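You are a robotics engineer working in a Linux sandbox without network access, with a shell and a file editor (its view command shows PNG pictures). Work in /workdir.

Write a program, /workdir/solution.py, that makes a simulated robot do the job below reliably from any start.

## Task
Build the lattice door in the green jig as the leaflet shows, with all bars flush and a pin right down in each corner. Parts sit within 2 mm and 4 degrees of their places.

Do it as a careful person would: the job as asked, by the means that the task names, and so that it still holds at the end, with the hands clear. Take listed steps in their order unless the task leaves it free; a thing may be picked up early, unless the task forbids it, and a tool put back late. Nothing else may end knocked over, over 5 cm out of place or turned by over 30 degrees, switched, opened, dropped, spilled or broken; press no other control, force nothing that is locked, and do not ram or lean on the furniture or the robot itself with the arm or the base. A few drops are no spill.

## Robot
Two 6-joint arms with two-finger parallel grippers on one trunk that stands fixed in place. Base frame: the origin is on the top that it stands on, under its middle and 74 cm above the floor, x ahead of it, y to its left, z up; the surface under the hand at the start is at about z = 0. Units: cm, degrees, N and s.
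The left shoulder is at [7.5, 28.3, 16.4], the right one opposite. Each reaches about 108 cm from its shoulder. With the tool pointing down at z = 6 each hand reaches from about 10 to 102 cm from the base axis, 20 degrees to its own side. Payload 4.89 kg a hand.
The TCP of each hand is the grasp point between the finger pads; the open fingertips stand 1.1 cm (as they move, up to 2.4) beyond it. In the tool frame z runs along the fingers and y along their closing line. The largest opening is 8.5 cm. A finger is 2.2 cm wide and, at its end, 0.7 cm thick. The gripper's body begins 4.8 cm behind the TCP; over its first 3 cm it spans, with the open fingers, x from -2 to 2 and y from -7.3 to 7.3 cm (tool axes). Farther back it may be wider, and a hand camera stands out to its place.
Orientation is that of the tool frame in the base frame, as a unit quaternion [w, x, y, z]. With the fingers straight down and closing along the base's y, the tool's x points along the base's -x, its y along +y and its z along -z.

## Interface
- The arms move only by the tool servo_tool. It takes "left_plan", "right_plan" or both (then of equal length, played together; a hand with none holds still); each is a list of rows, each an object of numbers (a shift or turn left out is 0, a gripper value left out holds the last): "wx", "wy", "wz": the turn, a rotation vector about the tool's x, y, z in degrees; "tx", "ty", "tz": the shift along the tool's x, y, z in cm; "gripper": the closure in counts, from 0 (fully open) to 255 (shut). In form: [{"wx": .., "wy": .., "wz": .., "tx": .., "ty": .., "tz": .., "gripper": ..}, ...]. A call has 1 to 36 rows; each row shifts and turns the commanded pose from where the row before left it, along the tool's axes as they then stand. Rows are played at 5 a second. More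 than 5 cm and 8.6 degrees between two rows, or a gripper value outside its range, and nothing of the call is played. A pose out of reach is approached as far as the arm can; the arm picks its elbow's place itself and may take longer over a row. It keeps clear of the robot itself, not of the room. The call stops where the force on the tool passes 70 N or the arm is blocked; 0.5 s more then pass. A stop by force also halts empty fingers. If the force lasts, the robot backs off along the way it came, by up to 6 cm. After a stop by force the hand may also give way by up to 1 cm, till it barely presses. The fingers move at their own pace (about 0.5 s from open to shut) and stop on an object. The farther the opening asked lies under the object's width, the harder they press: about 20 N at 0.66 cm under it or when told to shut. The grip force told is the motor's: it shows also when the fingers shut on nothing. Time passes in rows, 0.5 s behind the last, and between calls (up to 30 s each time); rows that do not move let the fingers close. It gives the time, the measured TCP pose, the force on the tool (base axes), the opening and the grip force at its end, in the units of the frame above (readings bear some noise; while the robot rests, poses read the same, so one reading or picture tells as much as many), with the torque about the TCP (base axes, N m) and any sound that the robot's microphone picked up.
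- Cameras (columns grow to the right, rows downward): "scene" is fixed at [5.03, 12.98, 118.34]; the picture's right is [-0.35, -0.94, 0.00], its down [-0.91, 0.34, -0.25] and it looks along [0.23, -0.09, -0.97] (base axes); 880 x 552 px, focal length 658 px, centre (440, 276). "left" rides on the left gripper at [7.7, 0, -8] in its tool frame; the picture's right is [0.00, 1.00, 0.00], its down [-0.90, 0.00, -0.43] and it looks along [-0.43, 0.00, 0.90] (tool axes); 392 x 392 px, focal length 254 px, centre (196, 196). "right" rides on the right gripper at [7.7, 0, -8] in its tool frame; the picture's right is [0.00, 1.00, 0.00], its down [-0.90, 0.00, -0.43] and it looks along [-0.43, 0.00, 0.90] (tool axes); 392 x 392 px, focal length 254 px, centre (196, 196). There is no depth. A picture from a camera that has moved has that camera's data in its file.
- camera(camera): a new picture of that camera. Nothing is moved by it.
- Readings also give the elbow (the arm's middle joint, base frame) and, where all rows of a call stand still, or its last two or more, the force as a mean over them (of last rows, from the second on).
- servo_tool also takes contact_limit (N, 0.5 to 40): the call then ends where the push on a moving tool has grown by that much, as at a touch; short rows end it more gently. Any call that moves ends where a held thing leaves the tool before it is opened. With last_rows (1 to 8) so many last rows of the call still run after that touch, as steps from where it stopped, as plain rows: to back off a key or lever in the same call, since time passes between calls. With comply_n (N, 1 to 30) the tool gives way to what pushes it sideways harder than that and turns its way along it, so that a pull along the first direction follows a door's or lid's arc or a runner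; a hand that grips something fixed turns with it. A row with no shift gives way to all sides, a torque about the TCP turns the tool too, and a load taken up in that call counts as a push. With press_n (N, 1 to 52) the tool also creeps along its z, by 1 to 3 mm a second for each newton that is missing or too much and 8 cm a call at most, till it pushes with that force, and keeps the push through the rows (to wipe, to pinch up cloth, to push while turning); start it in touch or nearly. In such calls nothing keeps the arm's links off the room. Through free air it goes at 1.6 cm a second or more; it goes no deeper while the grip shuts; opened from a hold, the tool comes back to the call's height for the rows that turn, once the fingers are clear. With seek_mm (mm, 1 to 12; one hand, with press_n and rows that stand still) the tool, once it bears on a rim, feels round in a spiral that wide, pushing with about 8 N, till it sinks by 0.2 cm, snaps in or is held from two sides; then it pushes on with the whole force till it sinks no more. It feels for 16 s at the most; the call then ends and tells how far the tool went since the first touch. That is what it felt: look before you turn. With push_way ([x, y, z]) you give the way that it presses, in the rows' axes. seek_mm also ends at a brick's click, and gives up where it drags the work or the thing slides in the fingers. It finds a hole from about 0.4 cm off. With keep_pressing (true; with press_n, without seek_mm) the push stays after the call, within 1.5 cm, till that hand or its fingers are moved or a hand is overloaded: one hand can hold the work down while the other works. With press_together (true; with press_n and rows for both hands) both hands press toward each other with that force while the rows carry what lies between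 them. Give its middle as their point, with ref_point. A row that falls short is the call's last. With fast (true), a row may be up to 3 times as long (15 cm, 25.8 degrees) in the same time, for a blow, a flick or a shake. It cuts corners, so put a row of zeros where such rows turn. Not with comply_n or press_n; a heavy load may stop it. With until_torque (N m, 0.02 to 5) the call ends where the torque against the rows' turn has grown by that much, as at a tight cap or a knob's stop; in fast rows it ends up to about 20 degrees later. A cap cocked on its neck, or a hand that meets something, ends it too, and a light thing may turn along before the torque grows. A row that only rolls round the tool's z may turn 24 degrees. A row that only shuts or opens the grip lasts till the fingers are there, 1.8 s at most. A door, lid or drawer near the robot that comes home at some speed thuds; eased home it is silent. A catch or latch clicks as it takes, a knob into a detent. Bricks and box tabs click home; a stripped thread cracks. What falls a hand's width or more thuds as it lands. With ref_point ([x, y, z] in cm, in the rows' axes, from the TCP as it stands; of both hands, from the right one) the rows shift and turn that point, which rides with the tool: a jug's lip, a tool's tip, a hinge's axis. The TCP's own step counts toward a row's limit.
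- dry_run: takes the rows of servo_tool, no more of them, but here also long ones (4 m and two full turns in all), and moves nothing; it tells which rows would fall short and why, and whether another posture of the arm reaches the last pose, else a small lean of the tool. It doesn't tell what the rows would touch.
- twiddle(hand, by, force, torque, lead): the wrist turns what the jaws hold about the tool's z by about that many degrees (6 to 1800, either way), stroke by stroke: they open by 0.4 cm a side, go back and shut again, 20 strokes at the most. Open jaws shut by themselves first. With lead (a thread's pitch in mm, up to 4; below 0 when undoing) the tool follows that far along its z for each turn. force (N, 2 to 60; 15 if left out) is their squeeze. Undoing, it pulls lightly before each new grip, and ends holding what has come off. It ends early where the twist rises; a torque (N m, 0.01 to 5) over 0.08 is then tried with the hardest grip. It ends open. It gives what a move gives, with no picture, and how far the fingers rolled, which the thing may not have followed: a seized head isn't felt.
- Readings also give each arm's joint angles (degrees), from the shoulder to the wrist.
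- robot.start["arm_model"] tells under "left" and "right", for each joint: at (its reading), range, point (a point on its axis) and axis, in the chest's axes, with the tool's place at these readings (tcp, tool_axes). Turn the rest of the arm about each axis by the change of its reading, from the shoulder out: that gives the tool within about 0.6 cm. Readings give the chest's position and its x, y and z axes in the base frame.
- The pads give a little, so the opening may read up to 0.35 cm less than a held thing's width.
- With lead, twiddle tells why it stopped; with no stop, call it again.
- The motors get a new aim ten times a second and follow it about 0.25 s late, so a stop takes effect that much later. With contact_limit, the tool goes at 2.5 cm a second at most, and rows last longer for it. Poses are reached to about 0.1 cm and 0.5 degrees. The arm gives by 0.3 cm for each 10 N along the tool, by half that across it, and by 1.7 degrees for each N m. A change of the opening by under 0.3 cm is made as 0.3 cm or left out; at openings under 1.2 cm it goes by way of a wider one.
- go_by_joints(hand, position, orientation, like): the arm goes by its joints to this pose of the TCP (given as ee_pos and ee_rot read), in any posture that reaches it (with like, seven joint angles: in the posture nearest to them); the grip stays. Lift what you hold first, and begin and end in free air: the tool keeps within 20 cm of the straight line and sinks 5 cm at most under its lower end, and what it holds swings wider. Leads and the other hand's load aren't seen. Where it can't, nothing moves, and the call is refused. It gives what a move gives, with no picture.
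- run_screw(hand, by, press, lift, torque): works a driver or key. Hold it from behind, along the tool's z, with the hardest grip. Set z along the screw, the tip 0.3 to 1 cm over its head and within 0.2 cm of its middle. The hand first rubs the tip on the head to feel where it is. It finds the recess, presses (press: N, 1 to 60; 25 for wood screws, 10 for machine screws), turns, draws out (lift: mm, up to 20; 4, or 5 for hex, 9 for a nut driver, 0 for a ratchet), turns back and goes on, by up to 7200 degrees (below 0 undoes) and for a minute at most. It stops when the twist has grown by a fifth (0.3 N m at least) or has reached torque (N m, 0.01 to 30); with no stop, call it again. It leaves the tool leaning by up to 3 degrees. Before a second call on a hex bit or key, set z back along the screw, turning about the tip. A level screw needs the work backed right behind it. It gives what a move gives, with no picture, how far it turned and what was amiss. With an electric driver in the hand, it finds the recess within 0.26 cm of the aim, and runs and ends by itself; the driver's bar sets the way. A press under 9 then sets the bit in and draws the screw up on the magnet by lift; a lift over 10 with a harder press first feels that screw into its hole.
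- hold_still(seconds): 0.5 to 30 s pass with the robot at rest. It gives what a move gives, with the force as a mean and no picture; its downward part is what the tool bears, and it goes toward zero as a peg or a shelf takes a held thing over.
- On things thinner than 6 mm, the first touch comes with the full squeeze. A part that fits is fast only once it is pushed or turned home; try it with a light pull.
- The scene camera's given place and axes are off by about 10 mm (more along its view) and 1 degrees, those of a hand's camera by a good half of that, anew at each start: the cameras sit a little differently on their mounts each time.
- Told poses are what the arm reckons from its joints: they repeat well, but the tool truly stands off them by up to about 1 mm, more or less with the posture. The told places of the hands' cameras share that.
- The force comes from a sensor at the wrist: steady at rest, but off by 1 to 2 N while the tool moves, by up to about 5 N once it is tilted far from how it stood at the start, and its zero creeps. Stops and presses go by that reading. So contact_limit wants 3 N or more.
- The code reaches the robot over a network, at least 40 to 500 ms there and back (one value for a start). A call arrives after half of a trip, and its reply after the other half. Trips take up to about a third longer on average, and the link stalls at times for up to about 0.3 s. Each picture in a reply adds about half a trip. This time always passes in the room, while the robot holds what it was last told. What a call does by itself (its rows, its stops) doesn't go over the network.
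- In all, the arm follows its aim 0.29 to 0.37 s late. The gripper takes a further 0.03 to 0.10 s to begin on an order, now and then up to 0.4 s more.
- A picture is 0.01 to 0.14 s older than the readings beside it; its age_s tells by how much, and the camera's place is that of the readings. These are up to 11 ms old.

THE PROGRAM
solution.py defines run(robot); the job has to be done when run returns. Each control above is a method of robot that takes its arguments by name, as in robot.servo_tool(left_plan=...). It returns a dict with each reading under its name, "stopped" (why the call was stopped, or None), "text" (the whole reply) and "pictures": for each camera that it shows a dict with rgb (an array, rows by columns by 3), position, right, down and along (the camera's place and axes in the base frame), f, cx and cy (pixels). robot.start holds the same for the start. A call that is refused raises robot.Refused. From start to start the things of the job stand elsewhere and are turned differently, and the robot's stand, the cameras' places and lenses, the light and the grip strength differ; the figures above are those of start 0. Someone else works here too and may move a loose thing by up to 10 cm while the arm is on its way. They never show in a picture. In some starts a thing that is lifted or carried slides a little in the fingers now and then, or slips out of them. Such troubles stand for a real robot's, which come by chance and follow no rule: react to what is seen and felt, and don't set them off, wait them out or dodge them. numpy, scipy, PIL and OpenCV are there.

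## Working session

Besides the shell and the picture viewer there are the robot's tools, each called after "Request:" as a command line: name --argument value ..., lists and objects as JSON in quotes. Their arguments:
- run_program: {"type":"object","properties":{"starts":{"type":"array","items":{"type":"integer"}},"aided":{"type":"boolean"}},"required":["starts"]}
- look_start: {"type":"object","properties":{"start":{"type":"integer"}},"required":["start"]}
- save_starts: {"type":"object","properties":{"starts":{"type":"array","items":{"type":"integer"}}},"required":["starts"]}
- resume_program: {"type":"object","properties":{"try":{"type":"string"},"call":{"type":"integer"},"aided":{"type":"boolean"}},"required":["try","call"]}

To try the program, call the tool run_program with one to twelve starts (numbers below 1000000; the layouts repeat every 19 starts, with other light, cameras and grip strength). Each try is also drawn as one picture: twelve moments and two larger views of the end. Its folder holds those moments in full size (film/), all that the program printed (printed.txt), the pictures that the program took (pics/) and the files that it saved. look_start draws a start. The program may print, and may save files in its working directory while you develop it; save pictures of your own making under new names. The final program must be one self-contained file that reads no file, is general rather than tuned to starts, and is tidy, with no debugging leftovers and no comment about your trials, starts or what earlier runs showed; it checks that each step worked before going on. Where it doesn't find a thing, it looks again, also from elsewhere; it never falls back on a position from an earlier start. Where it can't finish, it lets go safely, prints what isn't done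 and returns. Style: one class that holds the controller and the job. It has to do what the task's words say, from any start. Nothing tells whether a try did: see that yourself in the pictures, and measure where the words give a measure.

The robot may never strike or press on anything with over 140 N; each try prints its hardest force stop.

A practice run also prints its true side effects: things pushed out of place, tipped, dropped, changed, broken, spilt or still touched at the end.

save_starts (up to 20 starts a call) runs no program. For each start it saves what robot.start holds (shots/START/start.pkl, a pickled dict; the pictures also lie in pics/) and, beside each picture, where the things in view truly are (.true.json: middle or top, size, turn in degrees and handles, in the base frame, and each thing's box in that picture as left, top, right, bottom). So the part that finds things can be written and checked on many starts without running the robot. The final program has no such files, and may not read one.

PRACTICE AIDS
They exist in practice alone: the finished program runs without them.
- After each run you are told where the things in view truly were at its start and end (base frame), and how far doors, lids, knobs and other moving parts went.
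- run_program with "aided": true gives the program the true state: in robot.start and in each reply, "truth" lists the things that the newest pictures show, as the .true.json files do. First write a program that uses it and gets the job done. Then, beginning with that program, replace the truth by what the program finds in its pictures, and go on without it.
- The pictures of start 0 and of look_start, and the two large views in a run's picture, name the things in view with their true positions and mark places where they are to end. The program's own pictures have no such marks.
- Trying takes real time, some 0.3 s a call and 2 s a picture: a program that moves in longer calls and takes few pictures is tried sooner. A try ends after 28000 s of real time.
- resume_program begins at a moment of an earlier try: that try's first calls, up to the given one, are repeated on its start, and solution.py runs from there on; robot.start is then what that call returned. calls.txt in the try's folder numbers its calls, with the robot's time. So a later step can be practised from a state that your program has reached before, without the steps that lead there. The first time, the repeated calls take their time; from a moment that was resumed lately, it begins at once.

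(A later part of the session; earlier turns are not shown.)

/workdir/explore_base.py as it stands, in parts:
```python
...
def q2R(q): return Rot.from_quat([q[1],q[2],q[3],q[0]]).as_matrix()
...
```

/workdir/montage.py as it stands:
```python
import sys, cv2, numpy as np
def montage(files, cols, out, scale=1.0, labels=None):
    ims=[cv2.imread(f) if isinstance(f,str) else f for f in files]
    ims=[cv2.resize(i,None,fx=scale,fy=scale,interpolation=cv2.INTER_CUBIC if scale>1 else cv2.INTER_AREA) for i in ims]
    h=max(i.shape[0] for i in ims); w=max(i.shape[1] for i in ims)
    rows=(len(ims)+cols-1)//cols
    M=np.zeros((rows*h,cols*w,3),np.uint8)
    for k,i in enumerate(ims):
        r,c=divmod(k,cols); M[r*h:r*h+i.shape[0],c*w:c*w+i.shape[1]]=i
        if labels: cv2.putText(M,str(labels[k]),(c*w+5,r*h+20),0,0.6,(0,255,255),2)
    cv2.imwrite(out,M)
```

View /workdir/view/m.png

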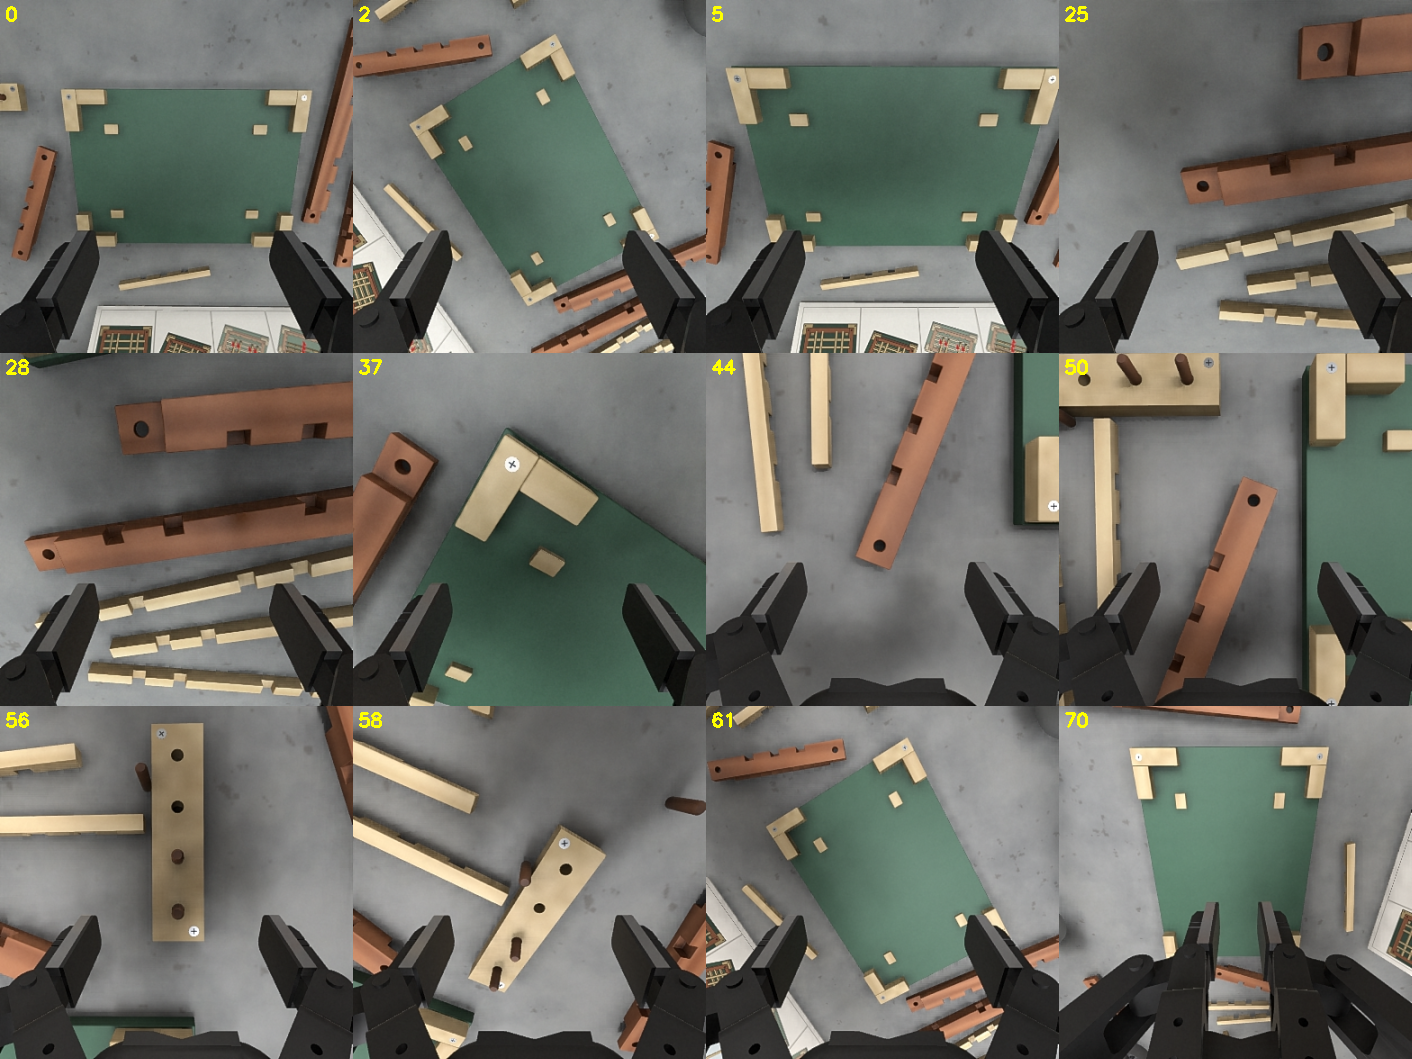

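```bash
cd /workdir; cat > t.py <<'E'
import pickle,numpy as np,cv2
from scipy.spatial.transform import Rotation as Rot
from explore_base import q2R
from montage import montage
np.set_printoptions(precision=4,suppress=True,linewidth=170)
ims=[]
for i in range(19):
    s=pickle.load(open(f'shots/{i}/start.pkl','rb'))
    for h in ('left','right'):
        p=s['pictures'][h]; R=q2R(s[h+'_ee_rot']); Rc=np.array([p['right'],p['down'],p['along']]).T
        if h=='right' or i<3: print(i,h,s[h+'_ee_pos'],s[h+'_ee_rot'],R.T@(np.array(p['position'])-s[h+'_ee_pos']),Rot.from_matrix(R.T@Rc).as_rotvec(degrees=True),round(p['f'],2),p['cx'],p['rgb'].shape[0], np.array(s['arm_model'][h]['joints'][0]['point']) if isinstance(s['arm_model'][h],dict) and 'joints' in s['arm_model'][h] else '')
    ims.append(s['pictures']['scene']['rgb'][:,:,::-1].copy())
print(p['right'],p['along'],p['position'],p.keys())
print(s['arm_model']['right'])
montage(ims,5,'view/m.png',0.3,list(range(19)))
E
python t.py
```

```text
0 left [52.18, 33.44, 33.94] [0.0, 0.0, 1.0, 0.0] [ 7.75  0.02 -7.84] [-19.9914 -19.9079  88.4031] 253.7 196.0 392 
0 right [54.34, -13.93, 32.58] [0.0, 0.0, 1.0, 0.0] [ 7.65 -0.05 -7.95] [-20.0254 -19.909   88.3883] 253.7 196.0 392 
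1 left [58.63, 34.01, 28.25] [0.0, 0.0, 1.0, 0.0] [ 7.68  0.03 -7.86] [-19.9215 -19.9731  88.3944] 253.7 196.0 392 
1 right [66.37, -22.58, 26.49] [0.0, 0.0, 1.0, 0.0] [ 7.76 -0.01 -7.92] [-19.9577 -20.0049  88.3461] 253.7 196.0 392 
2 left [58.98, 11.63, 30.42] [0.0, 0.0, 1.0, 0.0] [ 7.68  0.03 -7.9 ] [-20.0015 -20.0246  88.3768] 253.7 196.0 392 
2 right [54.64, -28.15, 28.33] [0.0, 0.0, 1.0, 0.0] [ 7.73 -0.05 -7.96] [-20.0516 -20.0241  88.4281] 253.7 196.0 392 
3 right [58.58, -36.79, 26.96] [0.001, 0.0, 1.0, -0.002] [ 7.7041 -0.0618 -7.9552] [-19.9611 -19.8681  88.4388] 253.7 196.0 392 
4 right [20.59, -92.72, 29.87] [0.0, 0.0, 1.0, 0.0] [ 7.64  0.05 -7.94] [-20.0043 -19.9954  88.3528] 253.7 196.0 392 
5 right [20.71, -92.06, 30.04] [0.0, 0.0, 1.0, 0.0] [ 7.65  0.03 -7.97] [-19.8515 -20.1154  88.3913] 253.7 196.0 392 
6 right [52.72, -40.45, 25.3] [0.0, 0.0, 1.0, 0.0] [ 7.67 -0.01 -7.95] [-20.0728 -20.1047  88.3122] 253.7 196.0 392 
7 right [46.75, -8.17, 34.74] [0.0, 0.0, 1.0, -0.001] [ 7.73   -0.066  -7.9799] [-20.1044 -19.964   88.3109] 253.7 196.0 392 
8 right [62.05, -25.45, 33.78] [0.0, 0.0, 1.0, 0.0] [ 7.76 -0.02 -7.96] [-20.0228 -19.9063  88.4183] 253.7 196.0 392 
9 right [52.38, -20.1, 28.67] [0.0, -0.001, 1.0, 0.0] [ 7.7699  0.0555 -7.94  ] [-20.0146 -19.9755  88.3366] 253.7 196.0 392 
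10 right [52.59, -37.76, 31.08] [0.0, 0.0, 1.0, -0.002] [ 7.65   -0.0019 -7.9701] [-19.9694 -19.9776  88.3941] 253.7 196.0 392 
11 right [59.59, -21.37, 26.26] [0.0, 0.001, 1.0, 0.0] [ 7.6699 -0.0553 -7.94  ] [-20.012  -19.9818  88.2909] 253.7 196.0 392 
12 right [54.05, -15.19, 27.55] [0.0, 0.0, 1.0, 0.001] [ 7.75    0.0459 -7.9599] [-19.863  -19.9616  88.3803] 253.7 196.0 392 
13 right [20.7, -91.68, 27.6] [0.0, 0.0, 1.0, 0.0] [ 7.65  0.05 -7.97] [-19.9053 -19.9603  88.4285] 253.7 196.0 392 
14 right [24.2, -91.89, 34.51] [-0.001, 0.001, 1.0, 0.0] [ 7.6658 -0.0653 -7.9547] [-20.1198 -20.018   88.5019] 253.7 196.0 392 
15 right [47.67, -29.4, 34.95] [0.001, 0.0, 1.0, 0.001] [ 7.6442  0.0458 -7.9252] [-19.9147 -19.9615  88.277 ] 253.7 196.0 392 
16 right [56.49, -33.21, 31.74] [0.0, 0.0, 1.0, 0.0] [ 7.65  0.02 -7.94] [-20.1457 -20.039   88.3468] 253.7 196.0 392 
17 right [60.16, -40.61, 25.12] [0.0, 0.0, 1.0, 0.0] [ 7.66  0.07 -7.95] [-19.9517 -19.9429  88.4796] 253.7 196.0 392 
18 right [54.42, -51.97, 27.78] [0.0, 0.0, 1.0, 0.0] [ 7.64 -0.03 -7.93] [-20.0336 -19.9358  88.4178] 253.7 196.0 392 
[0.0004 1.     0.0012] [ 0.4302  0.0009 -0.9027] [ 46.78 -52.    35.71] dict_keys(['position', 'right', 'down', 'along', 'f', 'cx', 'cy', 'age_s', 'rgb'])
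{'at': [-27.33, -1.38, 0.0, 101.54, 100.21, 89.99, -27.33], 'range': [[-170.0, 170.0], [-95.0, 112.0], [0.0, 0.0], [2.0, 164.0], [-66.0, 273.0], [-170.0, 170.0], [-175.0, 175.0]], 'point': [[6.0, -42.0, 0.0], [12.34, -29.74, 0.0], [12.34, -29.74, 0.0], [5.41, -40.91, 42.49], [39.69, -58.63, 35.58], [45.52, -47.34, 35.58], [54.41, -51.94, 25.59]], 'axis': [[0.0, 0.0, 1.0], [0.4592, 0.8883, 0.0], [0.0, 0.0, 0.0], [0.4592, 0.8883, 0.0], [-0.4592, -0.8883, 0.0], [-0.8883, 0.4592, -0.0009], [0.0009, -0.0002, -1.0]], 'slides': [False, False, False, False, False, False, False], 'tcp': [54.43, -51.94, 11.38], 'tool_axes': [[-1.0, 0.0001, -0.0009], [0.0001, 1.0, -0.0002], [0.0009, -0.0002, -1.0]]}
```

View /workdir/view/m.png

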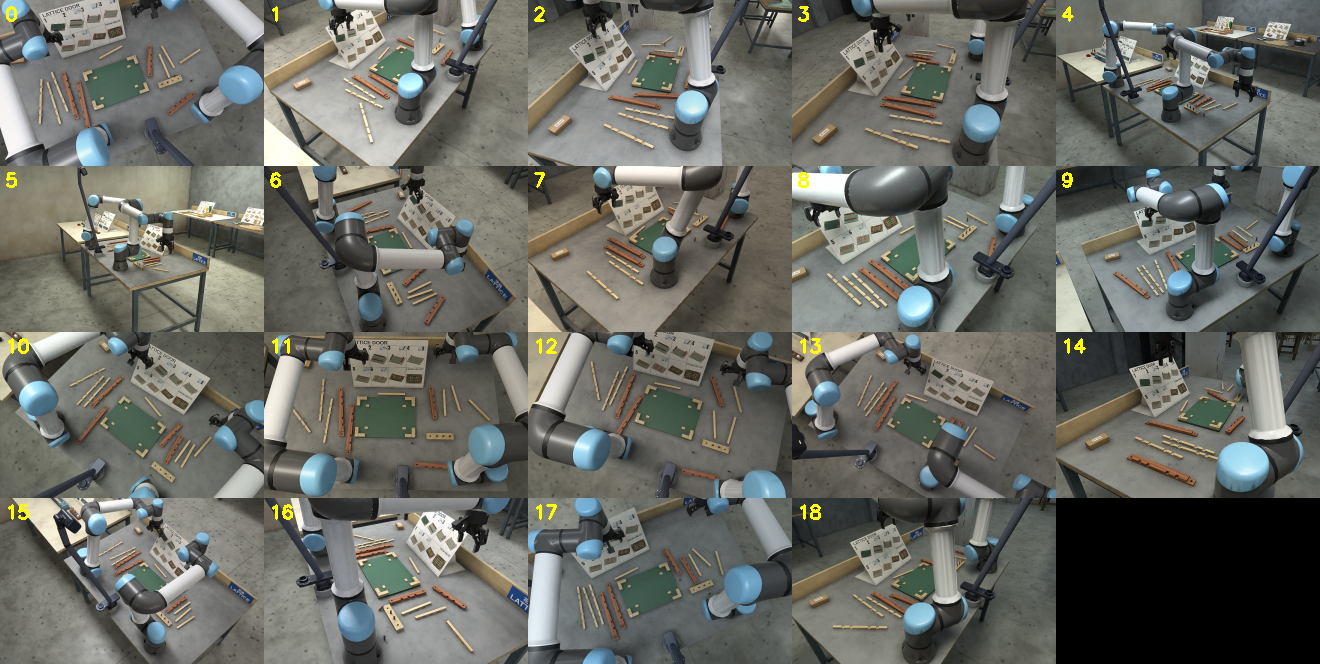

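```bash
mkdir -p /workdir/src && cd /workdir && cat > src/a_geometry.py <<'E'
"""Builds the lattice door in its jig: stiles, rails, pins, long bars, short bars.

Lengths are in cm and angles in degrees. A pose is a 4 x 4 matrix in the base frame.
All things are found with the hand cameras, which are first calibrated on the jig.
"""
from itertools import product
from types import SimpleNamespace as Record

import cv2
import numpy as np
from numpy.linalg import inv, norm
from scipy import ndimage
from scipy.spatial import cKDTree
from scipy.spatial.transform import Rotation


# ---------------------------------------------------------------- poses

def rigid(place, rotation):
    pose = np.eye(4)
    pose[:3, :3], pose[:3, 3] = rotation, place
    return pose


def frame(x=0, y=0, z=0, yaw=0, pitch=0, roll=0):
    turn = Rotation.from_euler('ZYX', [yaw, pitch, roll], degrees=True)
    return rigid((x, y, z), turn.as_matrix())


def pose_of(step):
    """The pose for six numbers: a shift and a rotation vector."""
    return rigid(step[:3], Rotation.from_rotvec(step[3:], degrees=True).as_matrix())


def step_between(start, end):
    """The shift and rotation vector from one pose to another, in the first one's axes."""
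    change = inv(start) @ end
    return np.r_[change[:3, 3], Rotation.from_matrix(change[:3, :3]).as_rotvec(degrees=True)]


def placed(pose, points):
    return np.asarray(points) @ pose[:3, :3].T + pose[:3, 3]


def raised(pose, height):
    return frame(z=height) @ pose


def yaw_of(pose):
    return np.degrees(np.arctan2(pose[1, 0], pose[0, 0]))


def wrapped(angle):
    return (angle + 180) % 360 - 180


def unit(vectors):
    return vectors / (norm(vectors, axis=-1, keepdims=True) + 1e-12)


# ---------------------------------------------------------------- shapes

def box(xs, ys, zs):
    return np.sort([xs, ys, zs], axis=1)


def solid(name, colour, blocks, cuts=(), holes=(), spacing=0.25):
    """A shape made of blocks less cuts, with points along its edges and round its holes."""
    boxes = np.round([*blocks, *cuts], 6)
    grid = [np.unique(boxes[:, axis]) for axis in range(3)]
    filled = np.zeros([len(lines) - 1 for lines in grid], bool)
    for number, bounds in enumerate(boxes):
        inside = tuple(slice(*np.searchsorted(grid[axis], bounds[axis])) for axis in range(3))
        filled[inside] = number < len(blocks)

    edges = []
    for axes in ((0, 1, 2), (1, 2, 0), (2, 0, 1)):
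        along, first, second = np.eye(3)[list(axes)]
        a, b, c = (grid[axis] for axis in axes)
        cells = np.pad(filled, 1).transpose(axes)[1:-1]
        for i, j, k in np.ndindex(len(a) - 1, len(b), len(c)):
            around = cells[i, j:j + 2, k:k + 2]
            if around.sum() % 2 == 0:
                continue
            sides = (1 - 2 * np.argwhere(around)[0]) * (around.sum() == 1)
            count = max(1, round((a[i + 1] - a[i]) / spacing))
            for t in a[i] + (np.arange(count) + 0.5) / count * (a[i + 1] - a[i]):
                point = t * along + b[j] * first + c[k] * second
                edges.append((point, along, sides[0] * first, sides[1] * second))
    for centre, angle in product(holes, np.arange(12) * np.pi / 6):
        spoke = np.array([np.cos(angle), np.sin(angle), 0])
        edges.append((centre + 0.42 * spoke, np.cross((0, 0, 1), spoke), np.zeros(3), np.zeros(3)))

    runs = []
    for j, k in np.ndindex(filled.shape[1:]):
        ends = np.flatnonzero(np.diff(np.pad(filled[:, j, k], 1))).reshape(-1, 2)
        runs += [box(grid[0][pair], grid[1][j:j + 2], grid[2][k:k + 2]) for pair in ends]
    half = np.array([np.abs(lines).max() for lines in grid])
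    return Record(name=name, colour=colour, half=half, edges=np.array(edges), boxes=np.array(runs))


def bar(name, colour, size, cuts, holes=()):
    return solid(name, colour, [box(*[(-side / 2, side / 2) for side in size])], cuts, holes)


def slots(places, ys, zs):
    return [box((x - 0.625, x + 0.625), ys, zs) for x in places]


LONG_BAR_LINES, SHORT_BAR_LINES = (0, -3.8, 3.8), (-4.4, 4.4, -8.4, 8.4)
CORNERS = list(product((-1, 1), repeat=2))

JIG = solid('jig', 'green', [box((-17.2, 17.2), (-12.2, 12.2), (0, 1.2))] + [
    box(np.multiply(xs, u), np.multiply(ys, v), (1.2, top)) for u, v in CORNERS
    for xs, ys, top in (((15.03, 17), (6.4, 12), 2.6), ((11.2, 17), (10.03, 12), 2.6),
                        ((9.8, 11.8), (5.96, 7.36), 1.7))], spacing=0.5)
STILE = bar('stile', 'red', (30, 2.6, 1.8),
            slots(SHORT_BAR_LINES, (-1.3, -0.48), (-0.3, 0.9))
            + [box((12.37 * u, 15 * u), (-1.3, 1.3), (0, 0.9)) for u in (-1, 1)],
            [(13.7, 0, 0), (-13.7, 0, 0)])
RAIL = bar('rail', 'red', (20, 2.6, 1.8),
           slots(LONG_BAR_LINES, (-1.3, -0.48), (-0.3, 0.9))
           + [box((7.37 * u, 10 * u), (-1.3, 1.3), (-0.9, 0)) for u in (-1, 1)],
           [(8.7, 0, 0.9), (-8.7, 0, 0.9)])
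LONG_BAR = bar('long bar', 'wood', (26.4, 1.2, 1.2), slots(SHORT_BAR_LINES, (-0.6, 0.6), (0, 0.6)))
SHORT_BAR = bar('short bar', 'wood', (16.4, 1.2, 1.2), slots(LONG_BAR_LINES, (-0.6, 0.6), (-0.6, 0)))
PIN = Record(name='pin', colour='red', half=np.array([0.4, 0.4, 1.6]),
             boxes=np.array([box((-0.3, 0.3), (-0.3, 0.3), (-1.6, 1.6))]),
             rings=np.array([(r * np.cos(a), r * np.sin(a), z * u)
                             for r, z in ((0.4, 1.5), (0.3, 1.6)) for u in (-1, 1)
                             for a in np.arange(32) * np.pi / 16]))

# The leaflet's steps: each part with the pose of its middle in the jig's frame.
STEPS = ([(STILE, frame(0, 8.7, 2.1)), (STILE, frame(0, -8.7, 2.1, yaw=180))]
         + [(RAIL, frame(13.7 * u, 0, 2.1, yaw=-90 * u)) for u in (-1, 1)]
         + [(PIN, frame(13.7 * u, 8.7 * v, 2.8)) for u, v in CORNERS]
         + [(LONG_BAR, frame(0, y, 2.4)) for y in LONG_BAR_LINES]
         + [(SHORT_BAR, frame(x, 0, 2.4, yaw=90)) for x in SHORT_BAR_LINES])


# ---------------------------------------------------------------- the robot's build

BASES = {'left': np.array([6., 42.]), 'right': np.array([6., -42.])}
SIDES = {'left': 1, 'right': -1}
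DOWN = frame(pitch=180)
CAMERA_MOUNT = frame(7.7, 0, -8, pitch=-25.48) @ frame(yaw=90)
WIDE_OPEN = 8.53
FINGER_HALF_WIDTH = 1.1


def tip_length(opening):
    """How far the fingertips stand beyond the TCP."""
    return np.interp(opening, (2.2, 3.1, 4.5, 6.5, 8.5), (2.38, 2.32, 2.14, 1.73, 1.06))


def corners_of(bounds):
    return np.array(list(product(*bounds)), float)


def gripper_hulls(opening):
    """Sets of points in the tool's frame whose hulls cover what the camera sees of the hand."""
    tip, inner = tip_length(opening), opening / 2
    hulls = [corners_of(((-2, 3.9), (-2.5, 2.5), (-6, -5)))]
    for side in (-1, 1):
        end = corners_of(((-1.1, 1.1), (inner, inner + 0.75), (tip,)))
        root = corners_of(((-1.2, 1.2), (inner, inner + 1.1), (tip - 3.7,)))
        knuckle = corners_of(((-2, 2), (inner - 0.3, inner + 3.4), (tip - 5.6, -5.5)))
        hulls += [np.r_[end, root] * (1, side, 1), np.r_[root, knuckle] * (1, side, 1)]
    return hulls
E
cat > src/b_vision.py <<'E'


# ---------------------------------------------------------------- pictures

def ramp(values, low, high):
    return np.clip((values - low) / (high - low), 0, 1)


def chroma_of(rgb):
    """The logarithms of red over green and of green over blue."""
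    return -np.diff(np.log(rgb + 4), axis=-1)


def colour_cast(rgb):
    """The chroma of the grey table, which fills most of a picture from high up."""
    chroma = chroma_of(cv2.blur(rgb, (5, 5)))[rgb.mean(2) > 70]
    cast = np.zeros(2)
    for width in (0.25, 0.15, 0.08, 0.05, 0.05):
        near = norm(chroma - cast, axis=1) < width
        if near.any():
            cast = np.median(chroma[near], axis=0)
    return cast


def colour_layers(rgb, cast):
    """The smoothed picture, and maps from 0 to 1 of the colours of the job's things."""
    smooth = cv2.GaussianBlur(rgb, (0, 0), 0.6)
    red, yellow = np.moveaxis(chroma_of(smooth) - cast, -1, 0).astype(np.float32)
    lit = ramp(smooth.max(2), 14, 28)
    return {'rgb': smooth,
            'green': ramp(-red, 0.1, 0.3) * lit,
            'red': ramp(red, 0.16, 0.36) * ramp(red - yellow, -0.12, 0.02) * lit,
            'wood': ramp(yellow, 0.08, 0.2) * ramp(yellow - red, 0, 0.08) * ramp(red, -0.12, -0.02) * lit}


def pixels_of(shot, points):
    """Where points of the base frame show in a picture."""
    local = placed(inv(shot.camera), points)
    return shot.f * local[..., :2] / np.maximum(local[..., 2:], 0.1) + shot.centre


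def on_plane(shot, pixels, height):
    """The points at a height that show at these pixels."""
    rays = np.c_[(pixels - shot.centre) / shot.f, np.ones(len(pixels))] @ shot.camera[:3, :3].T
    eye = shot.camera[:3, 3]
    return eye + rays * (height - eye[2]) / np.minimum(rays[:, 2:], -0.05)


def sample(image, pixels):
    order = np.moveaxis(pixels[..., ::-1], -1, 0)
    if image.ndim == 2:
        return ndimage.map_coordinates(image, order, order=1)
    return np.stack([ndimage.map_coordinates(plane, order, order=1) for plane in image.transpose(2, 0, 1)], -1)


def free_view(shot, margin):
    """A map that is 1 where the hand does not cover the picture."""
    covered = np.zeros(shot.layers['rgb'].shape[:2], np.uint8)
    for hull in gripper_hulls(shot.opening):
        outline = cv2.convexHull(pixels_of(shot, placed(shot.tool, hull)).astype(np.int32))
        cv2.fillConvexPoly(covered, outline, 1)
    covered[[0, -1]] = covered[:, [0, -1]] = 1
    return (cv2.distanceTransform(1 - covered, cv2.DIST_L2, 3) > margin).astype(np.float32)


def hidden(points, eye, shape, pose):
    """Which points have the shape between them and the eye."""
    points, eye = placed(inv(pose), points), placed(inv(pose), eye)
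    rays = unit(eye - points)
    rays[np.abs(rays) < 1e-9] = 1e-9
    cuts = (shape.boxes[None] - points[:, None, :, None]) / rays[:, None, :, None]
    enter, leave = cuts.min(3).max(2), cuts.max(3).min(2)
    return (leave - np.maximum(enter, 0) > 0.01).any(1)


# ---------------------------------------------------------------- fitting shapes to pictures

def pin_outline(shot, pose):
    """Points on a pin's outline, with the outline's direction there."""
    pixels = pixels_of(shot, placed(pose, PIN.rings))
    hull = cv2.convexHull(pixels.astype(np.float32), returnPoints=False)[:, 0]
    starts, ends = PIN.rings[hull], PIN.rings[np.roll(hull, -1)]
    counts = np.maximum(1, norm(ends - starts, axis=1) // 0.1).astype(int)
    points = [a + (b - a) * (k + 0.5) / n for a, b, n in zip(starts, ends, counts) for k in range(n)]
    return np.array(points), np.repeat(unit(ends - starts), counts, axis=0)


def visible_edges(shot, shape, pose, outline_only, others):
    """The shape's edge points in view, their pixels and the edges' normals in the picture."""
    eye = shot.camera[:3, 3]
    if shape is PIN:
        points, ways = pin_outline(shot, pose)
    else:
        points, ways, first, second = shape.edges.transpose(1, 0, 2)
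        sight = placed(inv(pose), eye) - points
        keep = (sight * first).sum(1) * (sight * second).sum(1) < 0 if outline_only else slice(None)
        points, ways = points[keep], ways[keep]
        others = [(shape, pose), *others]
    pixels = pixels_of(shot, placed(pose, points))
    keep = sample(shot.free, pixels) > 0.5
    for other in others:
        keep[keep] = ~hidden(placed(pose, points[keep]), eye, *other)
    points, pixels = points[keep], pixels[keep]
    along = unit(pixels_of(shot, placed(pose, points + 0.01 * ways[keep])) - pixels)
    normals = along[:, ::-1] * (1, -1)
    if outline_only or shape is PIN:
        return points, pixels, normals
    i, j = cKDTree(pixels).query_pairs(4.2, output_type='ndarray').T
    across = np.abs(((pixels[i] - pixels[j]) * normals[i]).sum(1))
    blurred = (across > 0.3) & (across < 3) & (np.abs((along[i] * along[j]).sum(1)) > 0.9)
    keep = ~np.isin(np.arange(len(points)), np.r_[i[blurred], j[blurred]])
    return points[keep], pixels[keep], normals[keep]


def nearest_edges(image, pixels, normals, reach):
    """For each pixel, the offset along its normal to the likeliest edge, and that edge's contrast."""
    offsets = np.arange(-reach - 1.5, reach + 1.6, 0.5)
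    if not len(pixels):
        return np.zeros(0), np.zeros(0)
    lines = pixels[:, None] + offsets[:, None] * normals[:, None]
    along = (normals[:, ::-1] * (1, -1))[:, None]
    profiles = np.mean([cv2.remap(image, (lines + k * along).astype(np.float32), None, cv2.INTER_LANCZOS4,
                                  borderMode=cv2.BORDER_REPLICATE) for k in (-1, 0, 1)], axis=0)
    slopes = norm(np.atleast_3d(profiles[:, 4:] - profiles[:, :-4]), axis=2)
    before, here, after = slopes[:, :-2], slopes[:, 1:-1], slopes[:, 2:]
    peaks = here * ((here >= before) & (here > after))
    best = np.arange(len(pixels)), np.argmax(peaks * np.exp(-(offsets[3:-3] / reach) ** 2), axis=1)
    bend = np.minimum(before[best] - 2 * here[best] + after[best], -1e-6)
    return offsets[3:-3][best[1]] + np.clip(0.25 * (before[best] - after[best]) / bend, -0.5, 0.5), peaks[best]


def edge_errors(shot, shape, pose, layer, reach, others):
    """How far the picture's edges lie off the shape's (px), their weights, and how the shape's
    edges move with a step of the shape and with a step of the camera."""
    points, pixels, normals = visible_edges(shot, shape, pose, layer != 'rgb', others)
    offsets, contrast = nearest_edges(shot.layers[layer], pixels, normals, reach)
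    weights = ramp(contrast, 6, 40) if layer == 'rgb' else ramp(contrast, 0.15, 0.5)
    view = inv(shot.camera) @ pose
    seen = placed(view, points)
    slope = np.c_[normals, -(normals * seen[:, :2]).sum(1) / seen[:, 2]] * shot.f / seen[:, 2:]
    own = slope @ view[:3, :3]
    by_shape = np.c_[own, np.radians(np.cross(points, own))]
    by_camera = -np.c_[slope, np.radians(np.cross(seen, slope))]
    return offsets, weights, np.c_[by_shape, by_camera]


def fit(shots, shape, guess, spread, stages, others=(), mount_spread=None):
    """The pose near the guess that lays the shape's edges on those of the pictures.

    The spread tells how far each of the pose's six numbers may be off, in the shape's axes. A stage
    is a layer and a reach in pixels. With mount_spread the shots' cameras are corrected, too.
    """
    pose = guess
    stiffness = 1 / np.r_[spread, mount_spread or ()] ** 2
    for layer, reach in stages:
        parts = [edge_errors(shot, shape, pose, layer, reach, others) for shot in shots]
        offsets, weights, slopes = (np.concatenate(part) for part in zip(*parts))
        slopes = slopes[:, :len(stiffness)]
        so_far = np.r_[step_between(guess, pose), step_between(shots[0].tool @ CAMERA_MOUNT, shots[0].camera)]
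        change = np.zeros(len(stiffness))
        for scale in np.geomspace(reach, max(reach / 4, 0.4), 6):
            trust = weights / (1 + ((offsets - slopes @ change) / scale) ** 2) ** 2
            change = np.linalg.solve(slopes.T * trust @ slopes + np.diag(stiffness),
                                     slopes.T * trust @ offsets - stiffness * so_far[:len(stiffness)])
        pose = pose @ pose_of(change[:6])
        for shot in shots if mount_spread else ():
            shot.camera = shot.camera @ pose_of(change[6:])
    return pose


def agreement(shots, shape, pose, others=()):
    """For each edge point of the shape in view, from 0 to 1, whether the pictures show an edge there."""
    found = []
    for shot in shots:
        _, pixels, normals = visible_edges(shot, shape, pose, False, others)
        offsets, contrast = nearest_edges(shot.layers['rgb'], pixels, normals, 1.5)
        found.append(ramp(contrast, 5, 12) * ramp(-np.abs(offsets), -1.2, -0.6))
    return np.concatenate(found)


def coarse_to_fine(shape, reach):
    """Stages for a fit that begins up to so many pixels off."""
    coarse = [(shape.colour, r) for r in (24, 24, 12, 12, 6, 6, 4) if r <= reach]
    return coarse + [('rgb', r) for r in (3, 2, 1.5, 1.5)]
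E
cat > t.py <<'E'
import pickle,time
exec(open('src/a_geometry.py').read()+open('src/b_vision.py').read())
from montage import montage
np.set_printoptions(precision=3,suppress=True,linewidth=170)
S=pickle.load(open('runs/003_start0/rec.pkl','rb'))['shots']
mounts={'left':CAMERA_MOUNT,'right':CAMERA_MOUNT}
def mk(s,margin=4):
    R=np.array([s['right'],s['down'],s['along']]).T
    R=Rotation.from_matrix(R).as_matrix()
    tool=rigid(s['p'],R@CAMERA_MOUNT[:3,:3].T); rgb=s['rgb'].astype(np.float32)
    sh=Record(tool=tool,camera=tool@mounts[s['hand']],f=s['f'],centre=np.array([195.5,195.5]),opening=s['width'],layers=colour_layers(rgb,casts[s['hand']]))
    sh.free=free_view(sh,margin); return sh
casts={'left':colour_cast(S[0]['rgb'].astype(np.float32)),'right':colour_cast(S[61]['rgb'].astype(np.float32))}
print(casts,[colour_cast(S[i]['rgb'].astype(np.float32)) for i in (2,5,25,44,56,70)])
jigs={}
for h,idx in (('left',[0,1,2,3,4,5]),('right',[61,62,63,64,65,66])):
    sh=[mk(S[i],16) for i in idx]; t=time.time()
    jigs[h]=fit(sh,JIG,frame(35.8,9.2,0,yaw=91.5),(3,3,.1,.1,.1,3),coarse_to_fine(JIG,24),mount_spread=(1,1,1,1,1,1))
    mounts[h]=inv(sh[0].tool)@sh[0].camera
    print(h,time.time()-t,step_between(np.eye(4),jigs[h]),step_between(CAMERA_MOUNT,mounts[h]),agreement(sh,JIG,jigs[h]).mean())
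for shape,g,idx in ((STILE,frame(37,38,.9),(25,26,27,28,29,30)),(STILE,frame(28.6,32.2,.9,yaw=175),(28,29,30,31,32,33)),(RAIL,frame(40.6,-14.2,.9,yaw=-22),range(43,52)),(PIN,frame(24,-15.6,2),(55,56,57,58)),(PIN,frame(26.3,-24.8,1.6),(55,56,57,58))):
    for i in idx:
        sh=[mk(S[i])]; t=time.time()
        p=fit(sh,shape,g,(1,1,.03,.2,.2,2),coarse_to_fine(shape,6)); a=agreement(sh,shape,p); b=agreement(sh,shape,p@frame(yaw=180))
        print(shape.name,i,'%.2f'%(time.time()-t),step_between(g,p),len(a),a.mean().round(2),(a-.5).sum().round(),(b-.5).sum().round())
ims=[]
for i in (67,68,69,70,71,56,58,28):
    sh=mk(S[i],1); im=S[i]['rgb'][:,:,::-1].copy(); c,_=cv2.findContours((sh.free>.5).astype(np.uint8),0,1); cv2.drawContours(im,c,-1,(0,255,255),1)
    if i in (56,58,28): im=(np.dstack([sh.layers[k] for k in ('wood','green','red')])*255).astype(np.uint8)
    ims.append(im)
montage(ims,4,'view/m.png',0.9)
E
python t.py
```

```text
{'left': array([-0.017,  0.006], dtype=float32), 'right': array([0.001, 0.009], dtype=float32)} [array([-0.016,  0.007], dtype=float32), array([-0.017,  0.006], dtype=float32), array([-0.013,  0.009], dtype=float32), array([0.002, 0.007], dtype=float32), array([0.003, 0.01 ], dtype=float32), array([0.001, 0.01 ], dtype=float32)]
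left 0.6404266357421875 [34.945 10.05  -0.096  0.074  0.004 89.56 ] [-0.381 -0.143  0.354  0.581  0.146  0.288] 0.939112926589267
right 0.8294036388397217 [35.    10.032 -0.031  0.028 -0.019 90.169] [-0.118  0.674 -0.574  0.266 -0.353  0.01 ] 0.932518322360137
stile 25 0.05 [-0.07   0.179 -0.023  0.031  0.174 -0.454] 272 0.91 113.0 75.0
stile 26 0.05 [-0.035  0.148 -0.02  -0.013  0.146 -0.36 ] 182 0.77 49.0 36.0
stile 27 0.05 [-0.01   0.027 -0.019 -0.049  0.128 -0.406] 231 0.97 108.0 63.0
stile 28 0.06 [-0.085  0.085 -0.037  0.034  0.18  -0.378] 372 0.92 156.0 102.0
stile 29 0.05 [-0.006  0.095 -0.018 -0.003  0.001 -0.36 ] 196 0.75 49.0 13.0
stile 30 0.06 [ 0.021 -0.033 -0.036 -0.089  0.169 -0.482] 315 0.97 148.0 70.0
stile 28 0.04 [ 0.156 -0.105 -0.017  0.001 -0.083 -0.2  ] 165 0.75 42.0 10.0
stile 29 0.03 [ 0.053 -0.134 -0.029  0.045 -0.19  -0.179] 256 0.93 111.0 66.0
stile 30 0.04 [ 0.044 -0.057 -0.026  0.019 -0.191 -0.214] 228 0.95 102.0 73.0
stile 31 0.05 [ 0.121 -0.105 -0.029  0.031 -0.108 -0.325] 207 0.7 40.0 8.0
stile 32 0.05 [ 0.667 -0.092 -0.014  0.071 -0.009 -0.189] 269 0.72 58.0 68.0
stile 33 0.05 [ 0.03  -0.029 -0.047  0.028 -0.117 -0.243] 311 0.94 138.0 73.0
rail 43 0.04 [-0.041 -0.096 -0.013 -0.055  0.044  0.631] 209 0.99 102.0 40.0
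rail 44 0.04 [ 0.023 -0.033 -0.018  0.011  0.022  0.749] 188 0.89 73.0 21.0
rail 45 0.04 [ 0.009  0.015 -0.021 -0.026  0.029  0.621] 294 0.95 133.0 60.0
rail 46 0.04 [-0.052 -0.071 -0.034 -0.025  0.044  0.616] 307 0.98 147.0 66.0
rail 47 0.04 [ 0.034  0.    -0.018  0.002 -0.049  0.686] 177 0.93 76.0 35.0
rail 48 0.06 [ 0.006  0.049 -0.006 -0.047 -0.056  0.586] 369 0.97 174.0 108.0
rail 49 0.05 [-0.047 -0.068 -0.014 -0.053  0.006  0.671] 246 0.98 118.0 45.0
rail 50 0.03 [ 0.001  0.035 -0.008 -0.    -0.032  0.705] 104 0.96 48.0 29.0
rail 51 0.05 [ 0.015  0.057 -0.01  -0.043 -0.049  0.587] 303 0.95 135.0 74.0
pin 55 0.02 [-0.007 -0.021 -0.002  0.001 -0.003  0.038] 90 0.71 19.0 19.0
pin 56 0.02 [ 0.009  0.018  0.001 -0.007 -0.012 -0.077] 90 0.89 35.0 35.0
pin 57 0.02 [ 0.002 -0.024 -0.002  0.001 -0.003 -0.011] 90 0.71 19.0 19.0
pin 58 0.01 [0. 0. 0. 0. 0. 0.] 0 nan 0.0 0.0
pin 55 0.02 [-0.005  0.044 -0.001 -0.01   0.021  0.001] 90 0.81 28.0 28.0
pin 56 0.02 [ 0.008  0.114 -0.003 -0.014  0.022 -0.065] 90 0.81 28.0 28.0
pin 57 0.02 [ 0.006  0.054 -0.004 -0.014 -0.003 -0.181] 90 0.77 24.0 24.0
pin 58 0.02 [-0.042  0.093 -0.001 -0.01   0.021  0.045] 90 0.82 29.0 29.0/workdir/t.py:25: RuntimeWarning: Mean of empty slice.
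  print(shape.name,i,'%.2f'%(time.time()-t),step_between(g,p),len(a),a.mean().round(2),(a-.5).sum().round(),(b-.5).sum().round())
numpy/_core/_methods.py:144: RuntimeWarning: invalid value encountered in scalar divide
  ret = ret.dtype.type(ret / rcount)
```

View /workdir/view/m.png

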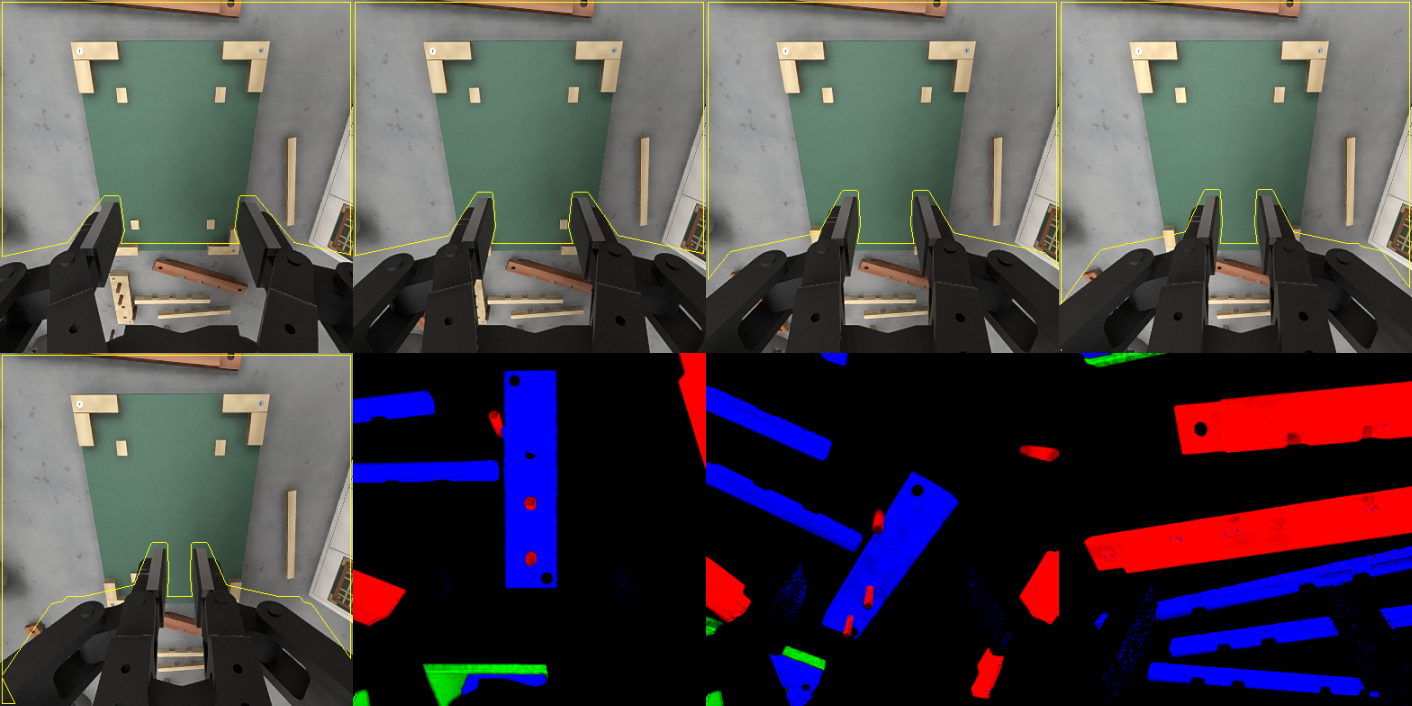

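```bash
cd /workdir && sed -i 's/hulls = \[corners_of(((-2, 3.9), (-2.5, 2.5), (-6, -5)))\]/hulls = [corners_of(((-2, 2.6), (-2.5, 2.5), (-6, -4.8)))]/' src/a_geometry.py && cat > t0.py <<'E'
import pickle,time
exec(open('src/a_geometry.py').read()+open('src/b_vision.py').read())
from montage import montage
np.set_printoptions(precision=3,suppress=True,linewidth=170)
S=pickle.load(open('runs/003_start0/rec.pkl','rb'))['shots']
mounts={'left':CAMERA_MOUNT,'right':CAMERA_MOUNT}
def mk(s,margin=4):
    R=np.array([s['right'],s['down'],s['along']]).T
    R=Rotation.from_matrix(R).as_matrix()
    tool=rigid(s['p'],R@CAMERA_MOUNT[:3,:3].T); rgb=s['rgb'].astype(np.float32)
    sh=Record(tool=tool,camera=tool@mounts[s['hand']],f=s['f'],centre=np.array([195.5,195.5]),opening=s['width'],layers=colour_layers(rgb,casts[s['hand']]))
    sh.free=free_view(sh,margin); return sh
casts={'left':colour_cast(S[0]['rgb'].astype(np.float32)),'right':colour_cast(S[61]['rgb'].astype(np.float32))}
E
cat > t.py <<'E'
exec(open('t0.py').read())
for i in range(25): sh=mk(S[i]); print(i,sh.tool[:3,3],step_between(DOWN,sh.tool)[3:].round(0),end='; ')
print()
for idx in ([0,1,2,3,4,5],list(range(9)),list(range(25)),[0,1,2,9,13,17,21],[0,1,2,10,15,18,23],[0,3,4,11,14,19,22],[0,1,2,12,16,20,24]):
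  for extra in (0,6):
    sh=[mk(S[i],16) for i in idx]; t=time.time()
    j=fit(sh,JIG,frame(35.8,9.2,0,yaw=91.5),(3,3,.001,.05,.05,3),coarse_to_fine(JIG,24)+[('rgb',2)]*extra,mount_spread=(1,1,1,1,1,1))
    m=inv(sh[0].tool)@sh[0].camera
    print(len(idx),'%.1f'%(time.time()-t),step_between(np.eye(4),j),step_between(CAMERA_MOUNT,m),agreement(sh,JIG,j).mean().round(3))
for i in (56,58):
    print(S[i]['rgb'].shape)
im=S[58]['rgb']; print(im[175:200:2,190]); print(im[255:280:2,181])
E
python t.py
```

```text
0 [32.58  9.01 26.49] [ 0. 10. -0.]; 1 [39.32  9.09 26.52] [ 0. 25.  0.]; 2 [35.42  8.04 26.74] [  8.  14. -59.]; 3 [35.96  1.22 25.58] [  0.  -0. -90.]; 4 [35.95 12.37 20.51] [ 19.  19. -88.]; 5 [30.82  9.01 20.16] [-0. -0.  0.]; 6 [35.45 10.04 26.76] [-8. 14. 60.]; 7 [36.01 16.77 25.59] [ 0. -0. 90.]; 8 [35.99  5.66 20.54] [-20.  19.  89.]; 9 [45.24 21.67  7.4 ] [-4.  4. 80.]; 10 [48.46 22.99  6.5 ] [-0. 25. -0.]; 11 [45.78 23.01  7.52] [-0. -0.  0.]; 12 [45.26 23.74  7.46] [ -0.   0. -70.]; 13 [45.2  -6.36  7.41] [-4.  4. 80.]; 14 [48.45 -4.99  6.62] [-0. 25. -0.]; 15 [45.87 -4.92  7.53] [ 0. -0.  0.]; 16 [45.32 -4.23  7.56] [  0.  -0. -70.]; 17 [27.27 -6.33  7.44] [-4.  4. 80.]; 18 [30.47 -5.06  6.57] [ 0. 25. -0.]; 19 [27.88 -5.06  7.53] [ 0. -0. -0.]; 20 [27.33 -4.27  7.53] [  0.  -0. -70.]; 21 [27.19 21.59  7.29] [-3.  4. 80.]; 22 [30.47 22.91  6.47] [ 0. 25. -0.]; 23 [27.84 22.89  7.45] [ 0. -0. -0.]; 24 [27.28 23.66  7.4 ] [  0.  -0. -70.]; 
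6 0.8 [34.938 10.057 -0.     0.025 -0.001 89.58 ] [-0.368 -0.12   0.247  0.581  0.135  0.26 ] 0.94
6 1.6 [34.938 10.057 -0.     0.029 -0.002 89.579] [-0.369 -0.123  0.248  0.578  0.138  0.26 ] 0.94
9 1.4 [34.958 10.052 -0.     0.026 -0.009 89.631] [-0.444 -0.126  0.258  0.561  0.223  0.234] 0.936
9 2.5 [34.959 10.052 -0.     0.03  -0.008 89.608] [-0.443 -0.127  0.258  0.561  0.222  0.256] 0.936
25 2.3 [34.956 10.04  -0.     0.008  0.015 89.977] [-0.453 -0.194  0.232  0.46   0.238 -0.106] 0.887
25 3.9 [34.957 10.039 -0.     0.011  0.018 89.977] [-0.454 -0.191  0.23   0.463  0.24  -0.107] 0.888
7 0.7 [34.968 10.028 -0.     0.003 -0.003 89.961] [-0.432 -0.167  0.239  0.491  0.182 -0.079] 0.921
7 1.0 [34.969 10.027 -0.     0.006 -0.004 89.956] [-0.433 -0.166  0.237  0.494  0.185 -0.076] 0.922
7 0.5 [34.965 10.043 -0.     0.006 -0.013 89.993] [-0.422 -0.196  0.239  0.446  0.186 -0.093] 0.904
7 1.0 [34.966 10.042 -0.     0.007 -0.016 89.991] [-0.425 -0.194  0.238  0.449  0.19  -0.093] 0.904
7 0.5 [34.932 10.043 -0.     0.026 -0.024 90.003] [-0.443 -0.224  0.238  0.431  0.252 -0.158] 0.889
7 0.9 [34.932 10.042 -0.     0.033 -0.03  90.005] [-0.443 -0.222  0.235  0.432  0.254 -0.159] 0.892
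7 0.7 [34.962 10.066 -0.    -0.034  0.032 89.987] [-0.465 -0.147  0.227  0.507  0.265 -0.075] 0.918
7 1.0 [34.962 10.064 -0.    -0.039  0.043 89.991] [-0.464 -0.145  0.228  0.512  0.263 -0.083] 0.92
(392, 392, 3)
(392, 392, 3)
[[ 52  39  31]
 [ 59  43  33]
 [ 66  45  34]
 [ 71  48  36]
 [ 76  52  37]
 [ 79  53  38]
 [ 83  56  40]
 [ 88  61  46]
 [ 85  59  45]
 [120  96  86]
 [114  92  83]
 [112  90  82]
 [108  88  77]]
[[156 139 110]
 [ 45  29  12]
 [ 53  35  24]
 [ 55  37  24]
 [ 62  42  29]
 [ 68  47  33]
 [ 71  48  34]
 [ 73  50  36]
 [ 75  52  39]
 [ 74  51  39]
 [ 78  55  44]
 [ 77  55  45]
 [135 111 102]]
```

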